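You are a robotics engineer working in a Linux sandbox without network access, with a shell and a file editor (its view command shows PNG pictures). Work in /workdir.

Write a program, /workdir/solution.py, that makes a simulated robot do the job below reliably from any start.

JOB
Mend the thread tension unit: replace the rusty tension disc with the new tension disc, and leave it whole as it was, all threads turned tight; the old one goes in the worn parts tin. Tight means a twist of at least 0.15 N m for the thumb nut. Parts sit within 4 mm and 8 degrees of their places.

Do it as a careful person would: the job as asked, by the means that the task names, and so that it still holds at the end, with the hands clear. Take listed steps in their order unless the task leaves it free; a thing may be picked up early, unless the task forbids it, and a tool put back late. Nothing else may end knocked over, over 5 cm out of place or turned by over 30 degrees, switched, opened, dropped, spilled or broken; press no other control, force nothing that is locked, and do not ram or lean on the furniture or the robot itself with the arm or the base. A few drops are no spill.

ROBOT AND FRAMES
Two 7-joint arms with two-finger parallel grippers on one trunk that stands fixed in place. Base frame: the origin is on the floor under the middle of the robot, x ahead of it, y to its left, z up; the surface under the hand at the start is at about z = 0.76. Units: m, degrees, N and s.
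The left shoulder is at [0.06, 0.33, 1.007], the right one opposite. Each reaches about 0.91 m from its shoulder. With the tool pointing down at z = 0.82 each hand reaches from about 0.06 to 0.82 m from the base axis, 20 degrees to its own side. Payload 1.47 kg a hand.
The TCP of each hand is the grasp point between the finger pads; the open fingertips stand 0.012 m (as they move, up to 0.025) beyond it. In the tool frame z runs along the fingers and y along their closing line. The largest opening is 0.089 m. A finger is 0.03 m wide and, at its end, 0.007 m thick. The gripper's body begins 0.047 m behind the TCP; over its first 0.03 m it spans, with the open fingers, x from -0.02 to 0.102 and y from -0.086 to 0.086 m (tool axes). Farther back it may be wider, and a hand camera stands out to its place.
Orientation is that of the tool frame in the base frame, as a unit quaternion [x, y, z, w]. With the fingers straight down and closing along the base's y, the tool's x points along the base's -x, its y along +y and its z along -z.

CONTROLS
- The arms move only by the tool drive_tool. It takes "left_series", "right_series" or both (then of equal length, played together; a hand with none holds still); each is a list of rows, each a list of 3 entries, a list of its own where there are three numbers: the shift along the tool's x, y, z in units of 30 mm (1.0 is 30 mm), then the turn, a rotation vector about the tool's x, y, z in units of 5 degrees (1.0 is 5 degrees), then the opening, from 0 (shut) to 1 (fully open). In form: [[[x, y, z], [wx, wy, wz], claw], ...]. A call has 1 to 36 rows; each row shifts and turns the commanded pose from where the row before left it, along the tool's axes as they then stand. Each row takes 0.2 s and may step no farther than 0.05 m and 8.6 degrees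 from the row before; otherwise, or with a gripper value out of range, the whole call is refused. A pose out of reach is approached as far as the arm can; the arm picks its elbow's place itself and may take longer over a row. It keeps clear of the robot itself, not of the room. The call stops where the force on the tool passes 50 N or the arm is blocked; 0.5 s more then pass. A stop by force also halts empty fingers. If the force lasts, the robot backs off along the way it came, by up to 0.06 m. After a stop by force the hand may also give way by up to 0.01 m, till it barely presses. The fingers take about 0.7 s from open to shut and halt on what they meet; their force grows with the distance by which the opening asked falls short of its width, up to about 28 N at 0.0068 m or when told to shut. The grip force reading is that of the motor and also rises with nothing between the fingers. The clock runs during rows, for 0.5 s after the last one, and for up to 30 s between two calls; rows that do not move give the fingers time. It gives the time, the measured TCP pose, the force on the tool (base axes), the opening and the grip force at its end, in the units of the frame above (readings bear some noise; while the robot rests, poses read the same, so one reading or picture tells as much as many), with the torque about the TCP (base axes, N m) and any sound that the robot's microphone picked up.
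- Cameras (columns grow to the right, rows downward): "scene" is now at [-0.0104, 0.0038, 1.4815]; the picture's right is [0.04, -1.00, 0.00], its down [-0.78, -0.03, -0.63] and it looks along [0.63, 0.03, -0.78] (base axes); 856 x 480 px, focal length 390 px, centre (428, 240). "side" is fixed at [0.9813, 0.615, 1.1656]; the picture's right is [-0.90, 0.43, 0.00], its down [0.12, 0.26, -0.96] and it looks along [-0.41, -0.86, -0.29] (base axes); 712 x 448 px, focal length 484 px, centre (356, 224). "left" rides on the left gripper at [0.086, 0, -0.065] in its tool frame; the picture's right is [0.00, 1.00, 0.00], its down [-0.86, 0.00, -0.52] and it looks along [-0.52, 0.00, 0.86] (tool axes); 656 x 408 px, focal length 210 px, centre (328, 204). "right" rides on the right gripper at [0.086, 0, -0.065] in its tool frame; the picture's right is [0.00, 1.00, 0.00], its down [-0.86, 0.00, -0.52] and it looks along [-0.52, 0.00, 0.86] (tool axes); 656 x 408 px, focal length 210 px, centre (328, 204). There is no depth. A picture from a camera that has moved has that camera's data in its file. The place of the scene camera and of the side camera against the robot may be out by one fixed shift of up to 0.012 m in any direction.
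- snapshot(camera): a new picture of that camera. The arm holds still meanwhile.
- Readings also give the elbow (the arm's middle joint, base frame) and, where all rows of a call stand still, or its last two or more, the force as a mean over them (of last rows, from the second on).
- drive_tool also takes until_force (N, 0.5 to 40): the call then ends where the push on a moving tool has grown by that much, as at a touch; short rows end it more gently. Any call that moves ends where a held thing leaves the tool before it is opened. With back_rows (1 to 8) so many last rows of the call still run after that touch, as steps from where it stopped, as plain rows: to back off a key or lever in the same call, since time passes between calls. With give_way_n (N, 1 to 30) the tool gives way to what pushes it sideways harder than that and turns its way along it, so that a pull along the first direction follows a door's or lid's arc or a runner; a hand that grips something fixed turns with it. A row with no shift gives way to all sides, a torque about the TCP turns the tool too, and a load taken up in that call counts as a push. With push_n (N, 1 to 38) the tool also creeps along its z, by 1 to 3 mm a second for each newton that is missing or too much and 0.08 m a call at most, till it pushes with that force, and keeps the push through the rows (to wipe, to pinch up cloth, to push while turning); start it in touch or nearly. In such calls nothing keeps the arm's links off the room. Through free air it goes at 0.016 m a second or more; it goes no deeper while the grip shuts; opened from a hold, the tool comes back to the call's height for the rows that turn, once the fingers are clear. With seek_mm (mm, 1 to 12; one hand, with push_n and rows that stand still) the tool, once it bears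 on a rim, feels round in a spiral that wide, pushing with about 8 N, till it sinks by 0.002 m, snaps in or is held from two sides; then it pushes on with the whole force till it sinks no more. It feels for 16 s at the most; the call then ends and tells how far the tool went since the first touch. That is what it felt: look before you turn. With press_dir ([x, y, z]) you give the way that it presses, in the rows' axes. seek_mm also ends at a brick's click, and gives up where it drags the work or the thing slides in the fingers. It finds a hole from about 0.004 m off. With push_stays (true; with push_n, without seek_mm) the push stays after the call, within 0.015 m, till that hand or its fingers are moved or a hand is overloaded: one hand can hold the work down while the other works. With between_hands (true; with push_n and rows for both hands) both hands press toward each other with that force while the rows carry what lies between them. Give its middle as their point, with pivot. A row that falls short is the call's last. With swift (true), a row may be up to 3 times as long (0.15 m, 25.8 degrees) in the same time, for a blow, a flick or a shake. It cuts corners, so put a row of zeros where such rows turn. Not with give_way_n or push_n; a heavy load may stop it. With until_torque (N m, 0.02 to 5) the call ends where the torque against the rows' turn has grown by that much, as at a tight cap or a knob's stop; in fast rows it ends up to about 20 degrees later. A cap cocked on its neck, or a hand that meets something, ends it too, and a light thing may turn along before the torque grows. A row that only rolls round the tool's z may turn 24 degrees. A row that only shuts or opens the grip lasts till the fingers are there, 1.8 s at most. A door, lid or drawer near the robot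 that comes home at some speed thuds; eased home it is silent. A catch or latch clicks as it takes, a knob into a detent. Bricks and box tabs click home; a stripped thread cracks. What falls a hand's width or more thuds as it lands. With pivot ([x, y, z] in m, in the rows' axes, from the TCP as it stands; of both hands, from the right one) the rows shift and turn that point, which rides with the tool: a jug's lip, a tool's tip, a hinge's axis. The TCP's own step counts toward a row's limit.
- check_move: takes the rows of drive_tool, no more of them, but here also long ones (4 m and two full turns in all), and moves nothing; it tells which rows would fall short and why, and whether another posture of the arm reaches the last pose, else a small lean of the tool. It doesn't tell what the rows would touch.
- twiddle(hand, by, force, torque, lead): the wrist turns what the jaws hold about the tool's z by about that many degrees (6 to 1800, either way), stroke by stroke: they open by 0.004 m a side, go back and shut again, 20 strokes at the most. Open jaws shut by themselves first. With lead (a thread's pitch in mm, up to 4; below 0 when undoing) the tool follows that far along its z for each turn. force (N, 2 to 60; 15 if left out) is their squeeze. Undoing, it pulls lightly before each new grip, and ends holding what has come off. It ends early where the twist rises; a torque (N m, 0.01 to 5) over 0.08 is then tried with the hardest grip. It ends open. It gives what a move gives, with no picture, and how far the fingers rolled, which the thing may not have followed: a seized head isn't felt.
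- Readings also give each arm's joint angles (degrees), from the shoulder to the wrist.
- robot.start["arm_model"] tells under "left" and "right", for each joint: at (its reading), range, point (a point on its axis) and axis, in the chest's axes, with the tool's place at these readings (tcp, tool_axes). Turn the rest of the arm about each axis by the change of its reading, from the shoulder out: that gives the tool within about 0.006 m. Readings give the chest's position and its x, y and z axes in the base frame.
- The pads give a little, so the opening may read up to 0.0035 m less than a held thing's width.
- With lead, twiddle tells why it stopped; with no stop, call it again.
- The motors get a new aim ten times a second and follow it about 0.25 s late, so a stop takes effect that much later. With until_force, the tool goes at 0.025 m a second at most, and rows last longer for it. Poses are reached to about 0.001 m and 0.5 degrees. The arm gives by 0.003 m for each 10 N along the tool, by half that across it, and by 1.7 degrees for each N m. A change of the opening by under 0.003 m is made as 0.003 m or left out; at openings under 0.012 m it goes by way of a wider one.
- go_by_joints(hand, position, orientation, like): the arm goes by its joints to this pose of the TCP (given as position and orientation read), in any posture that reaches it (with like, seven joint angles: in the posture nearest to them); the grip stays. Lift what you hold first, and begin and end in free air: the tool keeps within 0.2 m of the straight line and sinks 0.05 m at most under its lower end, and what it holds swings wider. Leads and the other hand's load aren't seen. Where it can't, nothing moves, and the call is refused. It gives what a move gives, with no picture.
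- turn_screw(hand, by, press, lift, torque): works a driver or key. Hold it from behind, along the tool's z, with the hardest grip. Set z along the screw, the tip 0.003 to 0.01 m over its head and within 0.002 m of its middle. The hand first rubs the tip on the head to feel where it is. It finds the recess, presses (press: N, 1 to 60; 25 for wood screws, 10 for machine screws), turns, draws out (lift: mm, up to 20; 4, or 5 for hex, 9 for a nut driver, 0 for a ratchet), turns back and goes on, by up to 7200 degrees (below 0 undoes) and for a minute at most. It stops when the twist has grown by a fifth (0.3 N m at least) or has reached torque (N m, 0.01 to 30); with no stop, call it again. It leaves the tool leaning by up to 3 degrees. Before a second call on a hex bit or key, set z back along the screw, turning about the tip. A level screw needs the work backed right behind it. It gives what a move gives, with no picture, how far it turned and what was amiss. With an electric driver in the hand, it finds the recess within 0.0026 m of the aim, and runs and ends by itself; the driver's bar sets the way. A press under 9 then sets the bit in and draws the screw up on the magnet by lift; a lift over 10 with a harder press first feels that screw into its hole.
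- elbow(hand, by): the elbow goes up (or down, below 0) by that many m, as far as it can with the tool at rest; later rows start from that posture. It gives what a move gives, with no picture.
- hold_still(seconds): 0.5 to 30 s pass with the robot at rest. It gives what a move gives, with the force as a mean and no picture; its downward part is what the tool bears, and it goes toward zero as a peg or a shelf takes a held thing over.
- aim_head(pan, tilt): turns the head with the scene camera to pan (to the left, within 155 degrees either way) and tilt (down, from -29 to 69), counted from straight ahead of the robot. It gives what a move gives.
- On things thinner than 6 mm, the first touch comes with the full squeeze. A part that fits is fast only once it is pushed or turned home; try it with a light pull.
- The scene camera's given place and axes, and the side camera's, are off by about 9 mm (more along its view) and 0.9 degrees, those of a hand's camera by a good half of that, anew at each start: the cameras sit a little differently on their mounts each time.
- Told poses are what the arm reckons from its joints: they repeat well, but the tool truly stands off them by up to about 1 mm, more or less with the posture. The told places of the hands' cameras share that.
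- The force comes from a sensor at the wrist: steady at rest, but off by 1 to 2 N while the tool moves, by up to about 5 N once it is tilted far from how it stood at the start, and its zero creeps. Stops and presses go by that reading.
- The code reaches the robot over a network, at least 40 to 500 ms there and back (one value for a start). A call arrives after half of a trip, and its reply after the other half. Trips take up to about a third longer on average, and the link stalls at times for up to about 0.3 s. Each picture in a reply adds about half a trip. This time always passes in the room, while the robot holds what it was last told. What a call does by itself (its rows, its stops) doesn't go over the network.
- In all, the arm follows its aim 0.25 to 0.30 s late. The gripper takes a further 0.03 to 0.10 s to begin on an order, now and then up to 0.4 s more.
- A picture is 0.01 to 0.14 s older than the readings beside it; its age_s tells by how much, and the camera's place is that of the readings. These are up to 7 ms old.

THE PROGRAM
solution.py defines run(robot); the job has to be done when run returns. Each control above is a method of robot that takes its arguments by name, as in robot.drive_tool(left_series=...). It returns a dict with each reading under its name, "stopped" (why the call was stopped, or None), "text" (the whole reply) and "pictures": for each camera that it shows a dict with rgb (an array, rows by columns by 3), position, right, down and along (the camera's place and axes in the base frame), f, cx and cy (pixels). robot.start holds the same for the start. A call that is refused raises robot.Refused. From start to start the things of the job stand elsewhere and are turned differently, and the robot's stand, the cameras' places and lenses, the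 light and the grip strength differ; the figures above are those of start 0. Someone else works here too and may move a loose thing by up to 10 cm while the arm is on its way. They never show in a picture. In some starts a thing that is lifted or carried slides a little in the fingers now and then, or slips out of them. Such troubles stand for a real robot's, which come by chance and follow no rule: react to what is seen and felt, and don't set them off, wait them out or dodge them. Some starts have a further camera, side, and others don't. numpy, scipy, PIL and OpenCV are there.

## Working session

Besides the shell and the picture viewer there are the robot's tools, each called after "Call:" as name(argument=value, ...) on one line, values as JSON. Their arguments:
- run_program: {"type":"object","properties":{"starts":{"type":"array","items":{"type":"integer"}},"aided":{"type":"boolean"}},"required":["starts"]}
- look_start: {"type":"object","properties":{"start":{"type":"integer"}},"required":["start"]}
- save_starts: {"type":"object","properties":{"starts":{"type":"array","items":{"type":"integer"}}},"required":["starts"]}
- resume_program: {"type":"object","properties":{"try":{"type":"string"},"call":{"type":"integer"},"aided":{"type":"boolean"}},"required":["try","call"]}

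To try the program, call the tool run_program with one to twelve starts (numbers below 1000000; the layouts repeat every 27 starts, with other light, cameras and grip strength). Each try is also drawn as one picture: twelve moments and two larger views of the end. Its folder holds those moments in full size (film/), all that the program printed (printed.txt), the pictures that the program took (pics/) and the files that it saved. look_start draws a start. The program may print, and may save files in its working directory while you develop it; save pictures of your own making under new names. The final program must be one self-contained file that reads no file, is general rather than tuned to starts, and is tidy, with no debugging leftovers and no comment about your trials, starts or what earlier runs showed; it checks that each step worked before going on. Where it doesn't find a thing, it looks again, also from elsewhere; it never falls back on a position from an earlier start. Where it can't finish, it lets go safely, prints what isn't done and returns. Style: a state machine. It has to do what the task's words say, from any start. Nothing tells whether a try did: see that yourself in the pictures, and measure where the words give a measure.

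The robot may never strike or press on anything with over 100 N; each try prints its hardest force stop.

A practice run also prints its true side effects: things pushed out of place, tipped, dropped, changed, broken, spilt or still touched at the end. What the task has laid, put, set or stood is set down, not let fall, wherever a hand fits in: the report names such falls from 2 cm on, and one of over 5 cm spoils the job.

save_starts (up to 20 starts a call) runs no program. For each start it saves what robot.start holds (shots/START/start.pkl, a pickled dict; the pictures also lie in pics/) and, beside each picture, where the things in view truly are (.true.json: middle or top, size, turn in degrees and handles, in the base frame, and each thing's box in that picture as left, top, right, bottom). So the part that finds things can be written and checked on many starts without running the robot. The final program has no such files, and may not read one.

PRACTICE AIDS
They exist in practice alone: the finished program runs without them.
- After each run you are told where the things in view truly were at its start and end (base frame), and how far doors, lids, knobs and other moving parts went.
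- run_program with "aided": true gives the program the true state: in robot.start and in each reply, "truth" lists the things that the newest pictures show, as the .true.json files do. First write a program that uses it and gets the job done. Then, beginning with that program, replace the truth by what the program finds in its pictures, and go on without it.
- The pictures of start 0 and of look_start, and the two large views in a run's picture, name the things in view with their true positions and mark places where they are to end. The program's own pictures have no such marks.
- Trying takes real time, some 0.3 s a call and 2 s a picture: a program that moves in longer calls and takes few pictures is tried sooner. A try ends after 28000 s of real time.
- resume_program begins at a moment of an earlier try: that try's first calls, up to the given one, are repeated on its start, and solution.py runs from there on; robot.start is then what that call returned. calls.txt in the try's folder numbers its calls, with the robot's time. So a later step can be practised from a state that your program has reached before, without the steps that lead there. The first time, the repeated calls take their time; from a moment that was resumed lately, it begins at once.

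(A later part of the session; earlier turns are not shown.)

```bash
cd /workdir; cat src/head.py src/arm.py
```

```text
"""Mends the thread tension unit: swaps the rusty disc for the new one and screws the unit tight.

The head camera gives a rough map of the table. The working hand's camera, calibrated on the unit
itself, measures each thing just before it is handled. Every step is checked by sight or by touch.
"""
from contextlib import suppress
from dataclasses import dataclass
from enum import Enum, auto
from itertools import product

import cv2
import numpy as np
from scipy import ndimage
from scipy.optimize import least_squares
from scipy.spatial.transform import Rotation

UP = np.array([0.0, 0.0, 1.0])


@dataclass(frozen=True)
class Part:
    """A round part. rim is the span of its widest section above its underside, seat the height of
    its underside in the unit, clearance that of the fingertips above its underside in a grip,
    squeeze the opening asked of the fingers to hold it, and hub its diameter below the rim. ends
    gives a round edge that shows when it is upright, and one that shows when it is upside down, by
    radius and height; a radius below 0 stands for the edge's far side."""
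    name: str
    colour: str
    diameter: float
    height: float
    rim: tuple
    seat: float
    clearance: float
    squeeze: float = 0.0
    hub: float = 0.0
    ends: tuple = ()


@dataclass(frozen=True)
class Box:
    """A rectangular thing; rim is the span of its side walls above the table, floor the height at
    which something rests on or in it."""
    name: str
    colour: str
    length: float
    width: float
    rim: tuple
    floor: float

    @property
    def hollow(self):
        return self.floor < self.rim[0]


@dataclass
class Grip:
    """A pose of the hand: the place of the TCP, its yaw and its pitch."""
    point: np.ndarray
    yaw: float
    pitch: float

    def likeness(self, other):
        """From 0 to 1: how nearly the fingers take the same place in both grips."""
        apart = [*(self.point - other.point) / 0.008, np.sin(np.radians(self.yaw - other.yaw)) / 0.4,
                 (self.pitch - other.pitch) / 15]
        return np.exp(-np.sum(np.square(apart)))


OLD = Part('rusty disc', 'rust', 0.0393, 0.008, (0.001, 0.0085), 0.031, 0.0015)
NEW = Part('new disc', 'steel', 0.0393, 0.008, (0.001, 0.0085), 0.031, 0.002, ends=((0.003, 0.01), (-0.018, 0.0037)))
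CUP = Part('pressure disc', 'brass', 0.0305, 0.008, (0.003, 0.0097), 0.039, 0.0025,
           ends=((-0.0135, 0.0037), (0.003, 0.01)))
SPRING = Part('spring', 'coil', 0.0133, 0.021, (0.001, 0.022), 0.042, 0.008, squeeze=0.009)
NUT = Part('thumb nut', 'black', 0.0245, 0.015, (0.0057, 0.0153), 0.063, 0.0025, hub=0.017,
           ends=((0.0113, 0.015), (0.0075, 0.015)))
BLOCK = Box('tension block', 'blue', 0.095, 0.071, (0.004, 0.0196), 0.02)
TIN = Box('worn parts tin', 'red', 0.094, 0.073, (0.007, 0.0215), 0.004)
MENDED = [NEW, CUP, SPRING, NUT]

TABLE = 0.76
STUD_TOP = 0.072
EYELET = (0.04, 0.025, 0.042)
THREAD_PITCH = 0.001
THREAD_LENGTH = 0.006
TWIST = 0.3
CARRY = 0.113
BERTH = 0.13
PROBE_OPENING = 0.011
STROKE = 320
EASY_WRIST = -110
LEANS = (0, 8, -8, 16, -16, 24, -24, 32, -32)
LOWEST_PITCH = -70
SWIVEL_ANGLE = 60
FINGER_GAP = 0.014
MOST_STEPS = 120

OPEN = 0.0887
COMPLIANCE = np.array([0.00015, 0.00015, 0.0003])

# Hue as the log ratios red/green and green/blue against the table: their middles and spreads.
HUES = {'blue': (-0.14, -0.11, 0.06, 0.06), 'red': (0.8, 0.07, 0.8, 0.12),
        'rust': (0.49, 0.38, 0.13, 0.13), 'brass': (0.19, 0.88, 0.17, 0.48),
        'steel': (0.01, 0.04, 0.08, 0.1), 'coil': (0.01, 0.03, 0.1, 0.12),
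        'black': (0.01, 0.02, 0.1, 0.12), 'table': (0.0, 0.0, 0.08, 0.08)}


# ---------------------------------------------------------------- arm

def tool_rotation(yaw, pitch=0.0):
    """Fingers down; at yaw 0 the camera is on the robot's side; pitch leans them away from it."""
    return (Rotation.from_euler('z', yaw, degrees=True) * Rotation.from_quat([0, 1, 0, 0])
            * Rotation.from_euler('y', -pitch, degrees=True))


def tip_length(width):
    """How far the fingertips stand beyond the TCP at this opening."""
    return np.sqrt(0.055 ** 2 - ((width - 0.018) / 2) ** 2) - 0.0297


def hand_outline(opening):
    """Points, in the tool frame, on the fingers and on the body: the camera's housing and the wrist."""
    sections = ((0.015, 0, 0.024), (0.015, 0.007, 0.024), (0.015, 0.015, 0.004), (0.015, 0.03, -0.02),
                (0.02, 0.042, -0.047))
    fingers = [[x, side * (opening / 2 + y), z] for half, y, z in sections
               for side in (1, -1) for x in (-half, 0, half)]
    housing = [[x, y, -0.047] for x in (0.05, 0.075, 0.102) for y in (-0.025, 0, 0.025)]
    wrist = [[-0.055, y, z] for y in (-0.04, 0, 0.04) for z in (-0.09, -0.13, -0.17, -0.21)]
    return np.array(fingers), np.array(housing + wrist)


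def wrap(angle):
    return (angle + 180.0) % 360.0 - 180.0


class Arm:
    """Moves one hand to absolute poses by keeping track of its commanded pose."""

    def __init__(self, robot, side):
        self.robot, self.side = robot, side
        self.sign = 1 if side == 'left' else -1
        start = robot.start
        self.shoulder = np.add(start['chest position'], start['arm_model'][side]['point'][0])
        self.reply = start
        self.opening = OPEN
        self.pos, self.rot = self.measured()
        self.yaw = 0.0
        picture = start['pictures'][side]
        self.seen_tcp = told_axes(picture) @ (self.pos - picture['position'])

    def reading(self, name):
        return self.reply[f'{self.side}_{name}']

    def measured(self):
        return np.array(self.reading('position')), Rotation.from_quat(self.reading('orientation'))

    @property
    def width(self):
        return self.reading('gripper_width')

    @property
    def force(self):
        return np.array(self.reading('ft_force'))

    @property
    def wrist(self):
        return self.reading('joint angles')[6]

    @property
    def pitch(self):
        return -np.degrees(np.arcsin(self.rot.apply([1, 0, 0])[2]))

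    def tcp_in(self, picture):
        """Where the TCP was as this hand's camera took the picture."""
        return picture['position'] + self.seen_tcp @ told_axes(picture)

    def fingertips(self):
        """The two inner corners of each fingertip."""
        pos, rot = self.measured()
        return np.array([[pos + rot.apply([x, side * self.width / 2, tip_length(self.width)])
                          for x in (-0.009, 0.009)] for side in (1, -1)])

    def bearing(self, point):
        return np.degrees(np.arctan2(point[1] - self.shoulder[1], point[0] - self.shoulder[0]))

    def wrist_at(self, point, yaw):
        """The last joint's angle to be expected at this place and yaw."""
        return self.wrist + self.sign * (yaw - self.yaw - self.bearing(point) + self.bearing(self.pos))

    def yaw_for(self, point, wrist):
        """The yaw at which the last joint stands at this angle."""
        return self.yaw + self.sign * (wrist - self.wrist_at(point, self.yaw))

    def reach_margin(self, point, axis=-UP):
        """How far inside its reach the arm is with the TCP at this point and the fingers along axis."""
        span = np.asarray(point) - 0.247 * axis - self.shoulder
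        along = span @ axis
        stretch = np.hypot(along, np.linalg.norm(span - along * axis) - 0.076)
        return min(0.649 - stretch, stretch - 0.2)

    def row(self, shift=(0, 0, 0), turn=(0, 0, 0)):
        return [[float(s) / 0.03 for s in shift], [float(t) / 5 for t in turn],
                float(np.clip(self.opening / OPEN, 0, 1))]

    def roll_rows(self, angle, step=23.9):
        """Rows that turn the hand about its own axis, anticlockwise as seen from behind it."""
        count = int(np.ceil(abs(angle) / step))
        return [self.row(turn=(0, 0, -angle / max(count, 1)))] * count

    def drive(self, rows, **options):
        """Plays rows; returns why they were stopped, or None."""
        for first in range(0, len(rows), 36):
            batch = rows[first:first + 36]
            self._take(self.robot.drive_tool(**{self.side + '_series': batch}, **options), batch, options)
            if self.reply['stopped']:
                return self.reply['stopped']
        return None

    def twist(self, angle, torque):
        """Turns what is between the fingers clockwise with the hardest grip; tells whether the
        torque was reached, and how far the fingers rolled."""
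        reply = self.robot.twiddle(hand=self.side, by=angle, force=60, torque=torque, lead=1000 * THREAD_PITCH)
        self._take(reply, [], {})
        self.pos, self.rot = self.measured()
        self.opening = self.width
        return 'torque asked' in (reply['stopped'] or ''), abs(reply['fingers rolled'])

    def raise_elbow(self):
        """Goes high over the table and takes the posture that leaves the shoulder most room to turn."""
        self.move(np.append(self.pos[:2], self.shoulder[2] + 0.07), pitch=0)
        ready = self.shoulder + [0.49, 0, 0.07]
        self.move(ready, self.yaw_for(ready, np.clip(self.wrist, -120, 120)), 0)
        with suppress(self.robot.Refused):
            self._take(self.robot.go_by_joints(hand=self.side, position=ready.tolist(),
                                               orientation=self.rot.as_quat().tolist(),
                                               like=[0, 13, 0, 100, 0, 70, self.wrist]), [], {})

    def _take(self, reply, rows, options):
        wrist, bearing = self.wrist, self.bearing(self.pos)
        self.reply = reply
        self._follow(rows, options)
        rough = self.yaw + self.sign * (self.wrist - wrist) + self.bearing(self.pos) - bearing
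        closing = self.rot.apply([0, 1, 0])
        self.yaw = rough + wrap(np.degrees(np.arctan2(-closing[0], closing[1])) - rough)

    def _follow(self, rows, options):
        origin = self.pos
        for shift, turn, _ in rows:
            self.pos = self.pos + self.rot.apply(np.multiply(shift, 0.03))
            self.rot = self.rot * Rotation.from_rotvec(np.multiply(turn, 5.0), degrees=True)
        pos, rot = self.measured()
        stopped = self.reply['stopped'] or ''
        line = self.pos - origin
        if "row's line" in stopped and np.linalg.norm(line) > 1e-4:
            self.pos = origin + line * ((pos - origin) @ line) / (line @ line)
        elif 'measured one' in stopped or 'push_n' in options:
            self.pos = pos - COMPLIANCE * self.force * (not stopped)
        free = np.linalg.norm(self.force) < 1.5
        if np.linalg.norm(pos - self.pos) > (0.002 if free else 0.008):
            self.pos = pos
        elif free:
            self.pos = self.pos + 0.15 * (pos - self.pos)
        error = (self.rot.inv() * rot).as_rotvec()
        gain = 1.0 if np.linalg.norm(error) > np.radians(1.5) or 'measured one' in stopped else 0.15 * free
        self.rot = self.rot * Rotation.from_rotvec(gain * error)

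    def move(self, target, yaw=None, pitch=None, step=0.04, **options):
        """Goes straight to a pose; a long turn is partly made on the spot first."""
        target = np.asarray(target, float)
        yaw = self.yaw if yaw is None else yaw
        pitch = self.pitch if pitch is None else pitch
        count = int(max(1, np.ceil(np.linalg.norm(target - self.pos) / step),
                        np.ceil(abs(pitch - self.pitch) / 5)))
        rows, rot, yaw0, pitch0 = [], self.rot, self.yaw, self.pitch
        spare = abs(yaw - yaw0) - (7.5 if abs(pitch - pitch0) < 2 else 6.0) * count
        if spare > 0 and abs(pitch0) < 2:
            spare *= np.sign(yaw - yaw0)
            rows = self.roll_rows(spare)
            rot, yaw0 = rot * Rotation.from_euler('z', -spare, degrees=True), yaw0 + spare
        elif spare > 0:
            count = int(np.ceil(abs(yaw - yaw0) / 6))
        for share in np.arange(1, count + 1) / count:
            goal = tool_rotation(yaw0 + share * (yaw - yaw0), pitch0 + share * (pitch - pitch0))
            rows.append(self.row(rot.inv().apply((target - self.pos) / count),
                                 (rot.inv() * goal).as_rotvec(degrees=True)))
            rot = goal
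        return self.drive(rows, **options)

    def lift(self, height, step=0.02, **options):
        """Goes straight up or down to this height of the TCP."""
        count = int(max(1, np.ceil(abs(height - self.pos[2]) / step)))
        shift = self.rot.inv().apply([0, 0, (height - self.pos[2]) / count])
        return self.drive([self.row(shift)] * count, **options)

    def feel_to(self, target, force=2.5):
        """Creeps toward the target till something bears the hand; gives the way that is left."""
        left = np.linalg.norm(target - self.pos)
        while left > 0.0015:
            count = int(np.ceil(left / 0.004))
            step = self.row(self.rot.inv().apply((target - self.pos) / count))
            stopped = self.drive([step] * count, until_force=force)
            before, left = left, np.linalg.norm(target - self.pos)
            if not stopped or 'force' not in stopped or before - left < 0.0015 or left < 0.0095:
                break
        return left

    def feel_down(self, height, force=2.5):
        return self.feel_to(np.append(self.pos[:2], height), force)

    def set_opening(self, opening):
        self.opening = opening
        self.drive([self.row()])

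    def rest(self, seconds):
        self.reply = self.robot.hold_still(seconds=seconds)
```

```bash
cd /workdir; sed -n 1,400p src/job.py
```

```text
# ---------------------------------------------------------------- job

class State(Enum):
    SURVEY = auto()
    MEASURE = auto()
    CHOOSE = auto()
    UNSCREW = auto()
    TAKE_OFF = auto()
    PUT_ASIDE = auto()
    DISCARD = auto()
    PICK = auto()
    PROBE = auto()
    SEARCH = auto()
    GRASP = auto()
    SWIVEL = auto()
    FIT = auto()
    SCREW_DOWN = auto()
    TIGHTEN = auto()
    INSPECT = auto()
    RECOVER = auto()
    DONE = auto()


class Setback(Exception):
    """A step has failed, but the job can go on."""


class GiveUp(Exception):
    """The job can't be finished."""


class Job:
    """The state machine: each state is the method of its name and returns the next state."""

    def __init__(self, robot):
        self.robot = robot
        self.arms = [Arm(robot, side) for side in ('left', 'right')]
        self.arm = self.map = self.overview = self.nut_top = None
        self.mount = np.zeros(6)
        self.level = TABLE
        self.boxes = {}
        self.places = {}
        self.stack = [OLD, CUP, SPRING, NUT]
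        self.held = self.wanted = None
        self.top_rise = 0.0
        self.axis = UP
        self.grip, self.failed_grips = None, []
        self.tilt = self.grip_pitch = 0.0
        self.fit_tries = 0
        self.discarded = self.tight = False

    def work(self):
        state = State.SURVEY
        for _ in range(MOST_STEPS):
            try:
                state = getattr(self, state.name.lower())()
            except (Setback, self.robot.Refused) as setback:
                print(f'{state.name}: {setback}')
                state = State.RECOVER
            if state is State.DONE:
                return
        raise GiveUp('too many steps have failed')

    @property
    def due(self):
        """The part, off the stud, that has to go to its place next."""
        if self.discarded:
            return [*MENDED, None][len(self.stack)]
        return None if self.stack else OLD

    # ------------------------------------------------------------ states

    def survey(self):
        """Finds the things roughly, and chooses the arm that reaches them best."""
        self.park(self.arms)
        for view in self.head_views():
            block, score = find_box(view, BLOCK, np.array([0.6, 0.0, self.level]), 0.4)
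            if score > 0.6:
                break
        else:
            raise GiveUp('the tension unit is nowhere to be seen')
        self.overview = (view, block)
        self.boxes = {BLOCK: block}
        tin, score = find_box(view, TIN, block[:3], 0.45)
        if score > 0.4:
            self.boxes[TIN] = tin
        discs = part_candidates(view, NEW, block[:3] + NEW.height / 2 * UP, 0.35)
        discs.sort(key=lambda disc: 0.4 * spacing(disc[1], block) - disc[0])
        self.places = {NEW: centre for score, centre in discs[:1] if score > 0.5}

        def strain(arm):
            margins = [arm.reach_margin(self.above(point))
                       for point in [*self.boxes.values(), *self.places.values()]]
            lacking = np.maximum(0.02 - np.array(margins), 0)
            return 9 * lacking[0] + lacking.sum() - 0.01 * margins[0]

        self.arm = min(self.arms, key=strain)
        return State.MEASURE

    def measure(self):
        """Calibrates the hand camera on the unit, feels the unit's height and maps the table."""
        arm, (overview, rough) = self.arm, self.overview
        back = unit((arm.shoulder - self.stud) * [1, 1, 0])
        arm.opening = 0.05
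        arm.raise_elbow()
        self.go(self.above(self.stud + 0.06 * back, 0.22), arm.yaw_for(self.stud, EASY_WRIST), 0)
        views = [self.look()]
        poses = [self.see_box(views[0], BLOCK, self.stud, least=0.3)]
        for wrist in (EASY_WRIST, -25, 60, 145):
            if poses[-1] is None:
                raise Setback('the tension unit is not where it was seen')
            self.go(self.above(poses[0], 0.13), arm.yaw_for(poses[0], wrist), 0)
            views.append(self.look())
            poses.append(self.see_box(views[-1], BLOCK, self.stud, least=0.25))
        if poses[-1] is None:
            raise Setback('the tension unit is not where it was seen')
        self.boxes[BLOCK], mount = calibrate(views, poses, self.level)
        if min(box_score(view, BLOCK, self.boxes[BLOCK]) for view in views[1:]) < 0.5:
            raise Setback('the views of the tension unit do not agree')
        self.nut_top = self.feel_top()
        self.level = self.nut_top - NUT.seat - NUT.height
        self.boxes[BLOCK], self.mount = calibrate(views, poses, self.level)
        shift = self.stud - rough[:3]
        overview.eye = overview.eye + shift
        self.map = TableMap(overview, self.stud)
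        self.places = {part: centre + shift for part, centre in self.places.items()}
        if TIN in self.boxes:
            self.boxes[TIN][:3] += shift
        return State.CHOOSE

    def choose(self):
        """Decides on the next step from what is on the stud and in the hand."""
        self.wanted = None
        self.lift_clear()
        if abs(self.arm.reading('joint angles')[0]) > 165:
            self.arm.raise_elbow()
            self.check_grip()
        if self.held:
            if self.held is self.due is OLD and not self.tilt:
                return State.DISCARD
            if self.held is NEW and self.tilt == 180 and abs(self.grip_pitch) < 2:
                return State.SWIVEL
            return State.FIT if self.held is self.due and self.fit_tries else State.PUT_ASIDE
        if self.due:
            self.wanted = self.due
            return State.PICK
        if not self.discarded:
            return State.UNSCREW if self.stack[-1] is NUT else State.TAKE_OFF
        return State.INSPECT if self.tight else State.SCREW_DOWN

    def unscrew(self):
        self.tight = False
        self.reach_nut(-STROKE / 2)
        for _ in range(14):
            self.regrip_nut(-STROKE / 2)
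            self.arm.drive(self.arm.roll_rows(STROKE))
            self.top_rise = min(self.top_rise + THREAD_PITCH * STROKE / 360, THREAD_LENGTH)
            if self.top_rise > 0.7 * THREAD_LENGTH and self.comes_away():
                self.take(self.stack.pop())
                self.lift_clear()
                return State.CHOOSE
        raise Setback('the thumb nut does not come off')

    def take_off(self):
        """Lifts the topmost part off the stud."""
        arm, part = self.arm, self.stack[-1]
        arm.opening = part.diameter + 0.012
        self.hover_over_stud(EASY_WRIST)
        self.descend(self.above(self.stud, self.grip_height(part, part.seat + self.top_rise)))
        arm.set_opening(part.squeeze)
        self.take(self.stack.pop())
        if part is CUP and self.stack == [OLD]:
            self.shed_old_disc()
        self.lift_clear()
        return State.CHOOSE

    def put_aside(self):
        """Stands the held part on a bare spot of the table; one that was lying is tipped upright."""
        part = self.held
        pitch = max(self.grip_pitch - max(self.tilt - 12, 0), LOWEST_PITCH)
        for _ in range(6):
            spot = self.free_spot()
            grip = self.best_grip(part, spot + part.clearance * UP, [pitch])
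            self.hover(Grip(grip.point, grip.yaw, 0) if self.tilt else grip)
            view = self.look()
            pixels = view.project(level_grid(spot, 0.03, 0.002).reshape(-1, 3))
            if view.share(view.sample(view.colour('table'), pixels), pixels) > 0.9:
                break
            self.map.block_off(spot, 0.02)
        else:
            raise Setback('there is no bare spot on the table')
        if self.tilt:
            self.go(self.arm.pos, pitch=pitch)
        if self.set_down(grip.point) > 0.006 and not self.tilt:
            self.map.block_off(spot, 0.02)
            raise Setback(f'something is under the {part.name}')
        self.places[part] = spot + part.height / 2 * UP
        self.held = None
        self.let_go(part)
        self.wanted = part
        return State.SEARCH if self.tilt else State.CHOOSE

    def discard(self):
        """Sets the rusty disc down in the tin."""
        arm = self.arm
        for _ in range(4):
            tin = self.boxes.pop(TIN) if TIN in self.boxes else self.search_box(TIN, self.stud)
            tips = self.above(tin, TIN.floor + OLD.clearance)
            grip = self.best_grip(OLD, tips, yaws=np.degrees(tin[3]) + np.r_[70:111:10, 250:291:10])
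            self.hover(grip)
            seen = self.see_box(self.look(), TIN, tin)
            self.boxes[TIN] = self.search_box(TIN, tin) if seen is None else seen
            if seen is not None and spacing(seen, tin) < 0.02 and abs(np.sin(seen[3] - tin[3])) < 0.3:
                break
        else:
            raise Setback('the tin does not stay in its place')
        if self.set_down(grip.point + (seen - tin)[:3] * [1, 1, 0]) > 0.012:
            raise Setback('the rusty disc does not get down into the tin')
        self.held, self.wanted = None, OLD
        self.let_go(OLD, 0.007)
        self.discarded = self.sees_old_disc_in_tin(self.look())
        self.places[OLD] = seen[:3]
        return State.CHOOSE if self.discarded else State.SEARCH

    def pick(self):
        """Goes over the wanted part and makes sure that it stands where it is known to be."""
        part = self.wanted
        if part not in self.places:
            return State.SEARCH
        place = self.places[part]
        self.arm.opening = part.diameter + FINGER_GAP
        self.grip = self.best_grip(part, place + (part.clearance - part.height / 2) * UP, sidesteps=(0, 0.006, -0.006))
        self.hover(self.grip)
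        view = self.look()
        found = [fit_part(view, part, centre) for _, centre in part_candidates(view, part, place, 0.02)[:2]]
        centre, score = max(found, key=lambda each: each[1], default=(place, 0))
        log('   pick', part.name, centre, score, end_evidence(view, part, centre, UP))
        if score < (0.55 if spacing(centre, place) < 0.002 else 0.68) or end_evidence(view, part, centre, UP) < -0.1:
            return State.SEARCH
        self.grip.point += centre - place
        self.places[part], self.axis = centre, UP
        return State.GRASP

    def probe(self):
        """Feels whether the wanted part is on the stud, and how far above its seat."""
        part = self.wanted
        self.hover_over_stud(self.arm.wrist)
        rise = self.feel_top() - self.level - part.seat - part.height
        log('   rise', part.name, rise)
        if rise < -0.2 * part.height:
            return State.SEARCH
        self.stack.append(part)
        self.wanted, self.top_rise = None, rise if rise > 0.002 else 0.0
        perched = rise > (0.8 * THREAD_LENGTH if part is NUT else 0.002)
        return State.TAKE_OFF if perched else State.CHOOSE

    def search(self):
        """Looks for the wanted part from several places, and makes out how it stands or lies."""
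        part = self.wanted
        self.arm.opening = OPEN
        ruled_out = []
        for station in self.stations(self.places.pop(part, self.stud)):
            views = self.views_from(station, 0.19)
            if part is OLD and any(self.sees_old_disc_in_tin(view) for view in views):
                self.discarded = True
                return State.CHOOSE
            score, centre, axis = self.examine(views, station, ruled_out)
            if score > 0.47:
                self.places[part], self.axis = centre, axis
                self.grip = self.plan_grasp()
                can_stay = axis[2] == 1 and spacing(centre, self.stud) > 0.08 and part is not self.due
                return State.CHOOSE if can_stay else State.GRASP
        if part is not OLD:
            raise GiveUp(f'the {part.name} is nowhere to be seen')
        print('Not done: the rusty disc is lost, and was not seen in the tin.')
        self.discarded = True
        return State.CHOOSE

    def grasp(self):
        """Takes the wanted part in the grip planned for it."""
        arm, part, grip = self.arm, self.wanted, self.grip
        arm.opening = part.diameter + FINGER_GAP
        if spacing(arm.pos, self.hover_point(grip)) > 0.025 or abs(arm.yaw - grip.yaw) > 5:
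            self.hover(grip)
        self.failed_grips.append(grip)
        self.go(grip.point + 0.035 * UP, grip.yaw, grip.pitch)
        self.descend(grip.point)
        arm.set_opening(part.squeeze)
        self.take(part, np.degrees(np.arccos(self.axis[2])))
        self.failed_grips.clear()
        self.lift_clear()
        return State.CHOOSE

    def swivel(self):
        """Turns the new disc, held upside down, in the fingers by pressing one side of it on the stud."""
        arm, lever = self.arm, 0.015
        self.hover_over_stud(EASY_WRIST)
        touch, outward = self.above(self.stud, self.grip_height(NEW, STUD_TOP - 0.002)), arm.rot.apply([-1, 0, 0])
        self.go(touch + lever * outward + 0.006 * UP)
        self.tilt -= SWIVEL_ANGLE
        for angle in np.radians(np.linspace(0, SWIVEL_ANGLE, 4)):
            arm.feel_to(touch + lever * (np.cos(angle) * outward - np.sin(angle) * UP), 15)
            self.check_grip()
        return State.CHOOSE

    def fit(self):
        """Lowers the held part over the stud onto its seat; gives the nut its first turn."""
        arm, part = self.arm, self.held
        seated = self.grip_height(part, part.seat + THREAD_LENGTH * (part is NUT))
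        self.fit_tries -= 1
        view = self.hover_over_stud(150 * arm.sign if part is NUT else EASY_WRIST)
        offset = self.held_offset(view)
        self.go(self.above(self.stud - offset, self.grip_height(part, STUD_TOP + 0.007)))
        if not self.thread_on(self.level + seated):
            raise Setback(f'the {part.name} does not go over the stud')
        if part is NUT:
            arm.drive(arm.roll_rows(-290), push_n=4, pivot=arm.rot.inv().apply(offset).tolist())
            self.check_grip()
            if self.comes_away():
                raise Setback('the thumb nut has not caught its thread')
            self.top_rise = self.rise_in_grip(NUT)
        self.stack.append(part)
        self.held = None
        self.let_go(part)
        return State.CHOOSE

    def screw_down(self):
        self.reach_nut(STROKE / 2)
        for _ in range(14):
            self.regrip_nut(STROKE / 2)
            step = 23.9 if self.top_rise > 0.002 else 12
            if 'torque' in (self.arm.drive(self.arm.roll_rows(-STROKE, step), until_torque=0.1) or ''):
                return State.TIGHTEN
            self.top_rise = max(self.top_rise - THREAD_PITCH * STROKE / 360, 0)
        raise Setback('the thumb nut does not come to its seat')

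    def tighten(self):
        self.regrip_nut(0)
        for _ in range(6):
            reached, rolled = self.arm.twist(45, TWIST)
            if reached and rolled < 10:
                self.top_rise, self.tight = 0.0, True
                self.let_go(NUT)
                return State.CHOOSE
        raise Setback('the thumb nut does not get tight')

    def inspect(self):
        """Checks that the unit is as tall as it was, and clears away."""
        self.hover_over_stud(self.arm.wrist)
        self.top_rise = self.feel_top() - self.nut_top
        if self.top_rise > 0.002:
            self.tight = False
            raise Setback('the thumb nut stands too high')
        self.withdraw()
        return State.DONE

    def recover(self):
        """Gets the hand clear, and goes after a part that may have left its place."""
        arm = self.arm
        if self.map is None:
            self.withdraw()
            return State.SURVEY
        arm.rest(0.5)
        if self.holds() and self.rise():
            return State.CHOOSE
        off_stud = spacing(arm.pos, self.stud)
        stuck = self.holds() and off_stud < 0.015
        part, self.held = self.held or self.wanted, None
        if stuck:
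            self.stack.append(part)
            self.top_rise = self.rise_in_grip(part)
        elif not part and off_stud < 0.015 and self.stack:
            part = self.stack.pop()
        self.let_go(part)
        if stuck or not part:
            return State.CHOOSE
        self.wanted, self.places[part] = part, arm.pos
        return State.PROBE if off_stud < 0.08 else State.SEARCH

    # ------------------------------------------------------------ places

    @property
    def stud(self):
        """The point of the table under the stud."""
        return self.boxes[BLOCK][:3]

    def above(self, point, height=CARRY):
        return np.array([point[0], point[1], self.level + height])

    @staticmethod
    def grip_height(part, underside=0.0):
        """The TCP's height over the table in an upright grip, with the part's underside this high."""
        return underside + part.clearance + tip_length(part.diameter)

    def rise_in_grip(self, part):
        """How far above its seat the hand holds the part."""
        return self.arm.measured()[0][2] - self.level - self.grip_height(part, part.seat)
```

```bash
cd /workdir; sed -n 400,780p src/job.py
```

```text
    def plan_grasp(self):
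        """The best grip on the wanted part; a lying one is held with its top to the camera's side."""
        part = self.wanted
        centre = self.places[part]
        if self.axis[2] == 1 or self.axis[2] == -1 and part is NEW:
            return self.best_grip(part, centre + (part.clearance - part.height / 2) * UP, sidesteps=(0, 0.006, -0.006))
        tips = np.append(centre[:2], max(centre[2] - 0.005, self.floor_under(centre)[2] + 0.002))
        if self.axis[2] == -1:
            return self.best_grip(part, tips, [30, 24, 16, 8])
        heading = np.degrees(np.arctan2(-self.axis[1], -self.axis[0]))
        either_way = not part.ends and self.axis[2] < 0.2
        return self.best_grip(part, tips, [8, 0, 16, -8, -16, -24], [heading, heading + 180][:1 + either_way],
                              (0.007, 0.011, 0.002, -0.003, -0.008))

    def best_grip(self, part, tips, pitches=LEANS, yaws=range(0, 360, 10), sidesteps=(0,)):
        """The grip that brings the fingertips to tips, or a sidestep along the pads from there, in
        easy reach and clearest of other things; the first pitch and sidestep are preferred. Leaning
        fingers take the part near their lower corner, which has to stay off the table."""
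        arm, outline, posts = self.arm, hand_outline(part.diameter + FINGER_GAP), self.posts(part)
        rated = []
        for yaw, pitch, sidestep in product(yaws, pitches, sidesteps):
            wrist = np.clip(wrap(arm.wrist_at(tips, yaw)), -165, 165)
            yaw = arm.yaw_for(tips, wrist)
            rotation = tool_rotation(yaw, pitch)
            axis = rotation.apply(UP)
            point = (tips + 0.012 * np.hypot(*axis[:2]) * UP + 0.016 * axis * [1, 1, 0]
                     - tip_length(part.diameter) * axis + tool_rotation(yaw).apply([sidestep, 0, 0]))
            grip = Grip(point, yaw, pitch)
            reach = min(arm.reach_margin(place, axis) for place in (point, self.hover_point(grip)))
            facing = np.cos(np.radians(yaw - arm.bearing(tips)))
            costs = (self.crowding(*(point + rotation.apply(points) for points in outline), posts),
                     5000 * max(0.012 - reach, 0),
                     2 * max(abs(wrist) - 140, 0) + 0.02 * abs(yaw - arm.yaw),
                     200 * max(facing + 0.2, 0) if pitch < min(LEANS) else 20 * max(-facing, 0),
                     abs(pitch - pitches[0]) + 1000 * abs(sidestep - sidesteps[0]),
                     150 * sum(grip.likeness(failed) for failed in self.failed_grips))
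            rated.append((sum(costs), grip))
        return min(rated, key=lambda each: each[0])[1]

    def posts(self, but):
        """The place, radius and height of each slender thing that the hand has to keep off."""
        widest = max(part.diameter for part in [NUT, *self.stack])
        posts = [(self.stud, widest / 2, SPRING.seat + 0.005), (self.stud, NUT.diameter / 2, STUD_TOP + 0.012)]
        posts += [(place, 0.004, EYELET[2]) for place in corners(self.boxes[BLOCK], *EYELET[:2])]
        return posts + [(place, part.diameter / 2, 0.02) for part, place in self.loose_parts(but)]

    def crowding(self, fingers, body, posts):
        """A cost for how close these points of the hand come to things."""
        hand = np.vstack([fingers, body])
        height, room = hand[:, 2] - self.level, self.map.at(self.map.room, hand)
        gaps = [np.maximum(spacing(hand, self.stud) - 0.03, height - 0.09)[len(fingers):],
                np.maximum(room - 0.005, height - 0.035)[len(fingers):]]
        gaps += [np.maximum(spacing(hand, place) - radius, height - top) - 0.005 for place, radius, top in posts]
        for box, pose in self.boxes.items():
            gap = box_gap(box, pose, hand)
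            gaps.append(np.maximum((np.abs(gap) if box.hollow else gap) - 0.005, height - box.rim[1] - 0.001))
        gaps = np.concatenate(gaps)
        near_things = np.maximum(0.015 - room, 0)[height < 0.04]
        near_tall = np.maximum(0.04 - self.map.at(self.map.berth, hand), 0)
        return (5000 * np.maximum(-gaps, 0).sum() + 100 * np.maximum(0.012 - gaps, 0).sum()
                + 100 * near_things.sum() + 30 * near_tall.sum())

    def hover_point(self, grip):
        """Where the hand stands at the height of travel, drawn back from a grip along its fingers."""
        axis = tool_rotation(grip.yaw, max(grip.pitch, min(LEANS))).apply(UP)
        return grip.point + axis * (self.level + CARRY - grip.point[2]) / axis[2]

    def loose_parts(self, but):
        """The parts that stand about, with their places."""
        return [(part, place) for part, place in self.places.items() if part not in self.stack and part is not but]

    def floor_under(self, points):
        """The points of the table, of the block's top or of the tin's floor under these."""
        height = self.level + sum(box.floor * (box_gap(box, pose, points) < 0) for box, pose in self.boxes.items())
        return points * [1, 1, 0] + np.multiply.outer(height, UP)

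    def floor(self, around, radius, step, ruled_out=()):
        """A grid of the points round a place on which the wanted part may rest."""
        grid = level_grid(around, radius, step).reshape(-1, 3)
        free = (self.map.at(self.map.margin, grid) > 0) & (spacing(grid, self.stud) > 0.018)
        for place in ruled_out:
            free &= spacing(grid, place) > 0.015
        for other, place in self.loose_parts(self.wanted):
            free &= spacing(grid, place) > other.diameter / 2
        return self.floor_under(grid[free])

    def free_spot(self):
        """A point of the table near the unit, in easy reach, with room all round it."""
        grid = self.map.grid
        lacking = [0.06 - self.map.room, 0.08 - self.map.margin, 0.1 - spacing(grid, self.stud),
                   spacing(grid, self.arm.shoulder) - 0.66, (BERTH - self.map.berth) / 2]
        lacking += [0.075 - spacing(grid, place) for _, place in self.loose_parts(self.held)]
        cost = spacing(grid, self.stud) + 5 * np.maximum(lacking, 0).sum(axis=0)
        return grid.reshape(-1, 3)[cost.argmin()]

    def open_spot(self, *ends):
        """The place nearest the way between the ends at which the hand can turn all round."""
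        grid = self.map.grid
        reach = spacing(grid, self.arm.shoulder)
        spots = np.vstack([self.stud, grid[(self.map.berth > BERTH) & (reach > 0.3) & (reach < 0.68)]])
        return spots[sum(spacing(spots, end) for end in ends).argmin()]

    # ------------------------------------------------------------ looking

    def look(self):
        side = self.arm.side
        return View(self.robot.snapshot(camera=side)['pictures'][side], self.mount, self.arm.fingertips())

    def head_views(self):
        for pan, tilt in ((0, 50), (20, 45), (-20, 45), (0, 62)):
            self.robot.aim_head(pan=pan, tilt=tilt)
            yield View(self.robot.snapshot(camera='scene')['pictures']['scene'])

    def stations(self, point):
        """Places from which to look for something: near the point first, then all round it."""
        shifts = [(0, 0), *(0.22 * SECTORS.T)]
        return [self.open_spot(point[:2] + shift) for shift in shifts]

    def views_from(self, spot, height):
        """Three pictures of what is round a spot, from all sides."""
        foot = corners(self.boxes[BLOCK], BLOCK.length / 2, BLOCK.width / 2)
        views = []
        for wrist in np.array([120, 0, -120]) * (1 if self.arm.wrist > 0 else -1):
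            self.travel(self.above(spot, height), self.arm.yaw_for(spot, wrist))
            views.append(self.look())
            views[-1].expect_edges(np.vstack([foot, foot + BLOCK.floor * UP, self.stud + STUD_TOP * UP]))
        return views

    def examine(self, views, station, ruled_out):
        """Looks closely at what may be the wanted part in these views; gives the likeliest one's score,
        middle and axis. Places where the part surely isn't are added to ruled_out."""
        part, best, seen = self.wanted, (0.0, None, None), []
        while len(seen) < 3 and best[0] < 0.55:
            score, rough, _ = locate_part(views, part, self.floor(station, 0.2, 0.002, ruled_out + seen), 30)
            log('   rough', part.name, score, rough)
            if score < 0.42:
                break
            close = self.views_from(self.open_spot(rough), CARRY)
            score, centre, axis = locate_part(close, part, self.floor(rough, 0.02, 0.001), 18)
            log('   close', part.name, score, centre, axis)
            if score > best[0]:
                evidence = sum(end_evidence(view, part, centre, axis) for view in close)
                log('   ends', evidence)
                best = (score, centre, -axis if axis[2] in (0, 1) and evidence < -0.2 else axis)
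            seen.append(rough)
            ruled_out += [rough] * int(score < 0.44)
        return best

    def see_box(self, view, box, around, radius=0.14, least=0.45):
        pose, score = find_box(view, box, self.above(around, 0), radius)
        log('   box', box.name, pose, score)
        return pose if score > least else None

    def search_box(self, box, around):
        for station in self.stations(around):
            score, pose = max((find_box(view, box, station, 0.35)[::-1] for view in self.views_from(station, 0.19)),
                              key=lambda each: each[0])
            if score > 0.45:
                return pose
        raise GiveUp(f'the {box.name} is nowhere to be seen')

    def sees_old_disc_in_tin(self, view):
        tin = self.see_box(view, TIN, self.boxes.get(TIN, self.arm.pos), least=0.35)
        if tin is None:
            return False
        floor = tin[:3] + (TIN.floor + OLD.height / 2) * UP
        return any(score > 0.4 and spacing(centre, floor) < 0.032
                   for score, centre in part_candidates(view, OLD, floor, 0.03))

    def held_offset(self, view):
        """How far the held part's middle stands off the hand's axis, along the pads."""
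        part, along = self.held, self.arm.rot.apply([1, 0, 0])
        middle = self.arm.tcp_in(view.picture) + (part.height / 2 - self.grip_height(part)) * UP
        shifts = np.linspace(-0.008, 0.008, 41)[:, None]
        scores = part_score(view, part, middle + shifts * along) - 25 * np.abs(shifts[:, 0])
        shift = fit_outlines(lambda trial: [(view, *part_outline(part, middle + trial * along, UP, view.eye))],
                             shifts[scores.argmax()], [0.001], (2, 1.5))
        log('   held', part.name, shift, scores.max())
        return shift * along

    # ------------------------------------------------------------ handling

    def holds(self):
        arm = self.arm
        return bool(self.held) and abs(arm.width - self.held.diameter) < 0.003 and arm.reading('gripper_force') > 6

    def take(self, part, tilt=0.0):
        """Notes that the fingers have shut on this part, which stood so many degrees off upright."""
        self.held, self.tilt, self.grip_pitch, self.top_rise = part, tilt, self.arm.pitch, 0.0
        self.fit_tries = 0 if tilt or abs(self.grip_pitch) > 2 else 2
        self.check_grip()

    def check_grip(self):
        if self.held and not self.holds():
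            raise Setback(f'the {self.held.name} is not in the fingers')

    def go(self, target, yaw=None, pitch=None):
        arm = self.arm
        goal = tool_rotation(arm.yaw if yaw is None else yaw, arm.pitch if pitch is None else pitch)
        stopped = arm.move(target, yaw, pitch)
        self.check_grip()
        pos, rot = arm.measured()
        if stopped or np.linalg.norm(pos - target) > 0.006 or (goal.inv() * rot).magnitude() > np.radians(4):
            raise Setback(f'the hand did not get to its place ({stopped or "out of reach"})')

    def descend(self, target):
        if self.arm.feel_to(target) > 0.003:
            raise Setback('something is in the way of the fingers')

    def rise(self):
        """Rises to the height at which the hand travels, unless the stud keeps hold of the part."""
        arm, start, height = self.arm, self.arm.pos[2], self.level + CARRY
        if start > height - 0.002:
            return True
        if not self.held or spacing(arm.pos, self.stud) > 0.015:
            return not arm.lift(height)
        stopped = arm.lift(height, 0.005, until_force=6)
        if stopped and self.holds():
            arm.feel_down(start)
        return not stopped

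    def lift_clear(self):
        risen = self.rise()
        self.check_grip()
        if not risen:
            raise Setback('the hand is held back')
        if self.arm.pitch < min(LEANS) - 2:
            self.go(self.arm.pos, pitch=0)

    def travel(self, target, yaw, pitch=0):
        """Goes to a pose over the things on the table; a long turn is made upright, away from tall ones."""
        arm = self.arm
        self.lift_clear()
        way = np.linspace(arm.pos, target, 5)
        cramped = (self.map.at(self.map.berth, way) < BERTH) & (spacing(way, self.stud) > 0.01)
        if (cramped.any() or abs(arm.pitch) > 2) and abs(yaw - arm.yaw) > 30:
            spot = np.append(self.open_spot(arm.pos, target)[:2], way[:, 2].max())
            span = sorted(arm.yaw_for(spot, wrist) for wrist in (-160, 160))
            self.go(spot, np.clip(arm.yaw, *span), 0)
            self.go(spot, np.clip(yaw, *span), 0)
        self.go(target, yaw, pitch)

    def hover(self, grip):
        self.travel(self.hover_point(grip), grip.yaw, grip.pitch)

    def hover_over_stud(self, wrist):
        """Goes over the stud and measures its place anew; gives the last picture."""
        for _ in range(4):
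            before = self.stud
            self.travel(self.above(before, CARRY + 0.002), self.arm.yaw_for(before, np.clip(wrist, -150, 150)))
            view = self.look()
            seen = self.see_box(view, BLOCK, before)
            self.boxes[BLOCK] = self.search_box(BLOCK, before) if seen is None else seen
            if seen is not None and spacing(seen, before) < 0.008:
                return view
        raise Setback('the tension unit does not stay in its place')

    def set_down(self, grip):
        """Lowers the held part till it rests; gives how much higher than the grip point that is."""
        self.go(grip + 0.03 * UP)
        left = self.arm.feel_down(grip[2] - 0.008, 2)
        self.check_grip()
        return left - 0.008

    def let_go(self, part, gap=0.012):
        arm = self.arm
        arm.set_opening(max(arm.width, part.diameter if part else 0) + gap)
        self.lift_clear()

    def feel_top(self):
        """The height of the topmost part on the stud, felt with a fingertip on each side of the stud."""
        arm = self.arm
        arm.opening = PROBE_OPENING
        self.go(self.above(self.stud, CARRY + 0.006))
        arm.set_opening(PROBE_OPENING)
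        tips = tip_length(PROBE_OPENING)
        if arm.feel_down(self.level + OLD.seat + tips - 0.005, 2) < 0.0015:
            raise Setback('the tension unit is not to be felt')
        top = arm.measured()[0][2] - tips
        arm.lift(self.level + CARRY)
        return top

    def shed_old_disc(self):
        """Holds the pressure disc just off its seat till the rusty disc no longer clings to it."""
        arm = self.arm
        arm.lift(arm.pos[2] + 0.013, 0.005, until_force=6)
        for _ in range(20):
            self.check_grip()
            view = self.look()
            toward = unit((view.eye - self.stud) * [1, 1, 0])
            spokes = Rotation.from_euler('z', np.linspace(-35, 35, 9)[:, None], degrees=True).apply(toward)
            rim = self.above(self.stud, OLD.seat + 0.0075) + OLD.diameter / 2 * spokes
            if view.sample(view.colour(OLD.colour), view.project(rim)).mean() > 0.3:
                return
            arm.rest(1.5)
        arm.feel_down(self.level + self.grip_height(CUP, CUP.seat), 2)
        self.stack.append(CUP)
        self.held = None
        raise Setback('the rusty disc clings to the pressure disc')

    def thread_on(self, seated):
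        """Feels the held part over the stud; tells whether it comes to rest at this height of the TCP."""
        arm = self.arm
        for _ in range(5):
            rests = arm.feel_down(seated - 0.007, 2) > 0.002
            self.check_grip()
            if arm.measured()[0][2] < seated + (0.0015 if self.held is NUT else 0.003):
                return rests
            arm.drive([arm.row()] * 3, push_n=4, seek_mm=4)
            self.check_grip()
        return False

    def comes_away(self):
        """Pulls lightly at the nut, and tells whether it follows."""
        arm = self.arm
        height = arm.measured()[0][2]
        for _ in range(3):
            arm.lift(height + 0.0028)
            if arm.measured()[0][2] > height + 0.0013 and abs(arm.force[2]) < 3:
                return True
            if arm.force[2] < -1.2:
                break
        arm.lift(height)
        return False

    def reach_nut(self, wrist):
        self.arm.opening = NUT.diameter + 0.012
        self.hover_over_stud(0.9 * self.arm.sign * wrist)
        self.descend(self.above(self.stud, self.grip_height(NUT, NUT.seat + self.top_rise)))

    def regrip_nut(self, wrist):
        """Opens, turns the hand back to this wrist angle and takes hold of the nut again."""
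        arm = self.arm
        arm.opening = NUT.diameter + 0.012
        grip = self.above(self.stud, self.grip_height(NUT, NUT.seat + self.top_rise))
        arm.drive([arm.row(), arm.row(arm.rot.inv().apply(grip - arm.pos))]
                  + arm.roll_rows(wrist - arm.sign * arm.wrist))
        arm.set_opening(NUT.squeeze)
        if abs(arm.width - NUT.diameter) > 0.003:
            raise Setback('the thumb nut is not between the fingers')

    def park(self, arms):
        for arm in arms:
            arm.move([0.36, arm.sign * 0.46, 1.08], arm.sign * 45, 0)

    def withdraw(self):
        arm = self.arm
        arm.lift(max(arm.pos[2], self.level + CARRY))
        arm.move(self.above(arm.pos + 0.12 * unit(arm.shoulder - arm.pos), 0.25), pitch=0)

    def abandon(self, reason):
        """Sets down what the hand holds, clears away and tells what is left to do."""
        if self.arm:
            with suppress(Setback, self.robot.Refused):
                if self.holds():
                    self.put_aside()
            with suppress(Setback, self.robot.Refused):
                if self.holds():
                    self.arm.feel_down(self.level, 2)
                self.held = None
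                self.let_go(None)
                self.withdraw()
        fitted = self.stack == MENDED[:len(self.stack)]
        left = ['put the rusty disc in the tin'] * (not self.discarded)
        left += [f'fit the {part.name}' for part in MENDED[len(self.stack) if fitted else 0:]]
        left += ['tighten the thumb nut'] * (not self.tight)
        print(f'Stopped: {reason}. Not done: {", ".join(left) or "the last check"}.')


def run(robot):
    job = Job(robot)
    try:
        job.work()
    except GiveUp as reason:
        job.abandon(reason)
    else:
        print('The tension unit is mended.')
```

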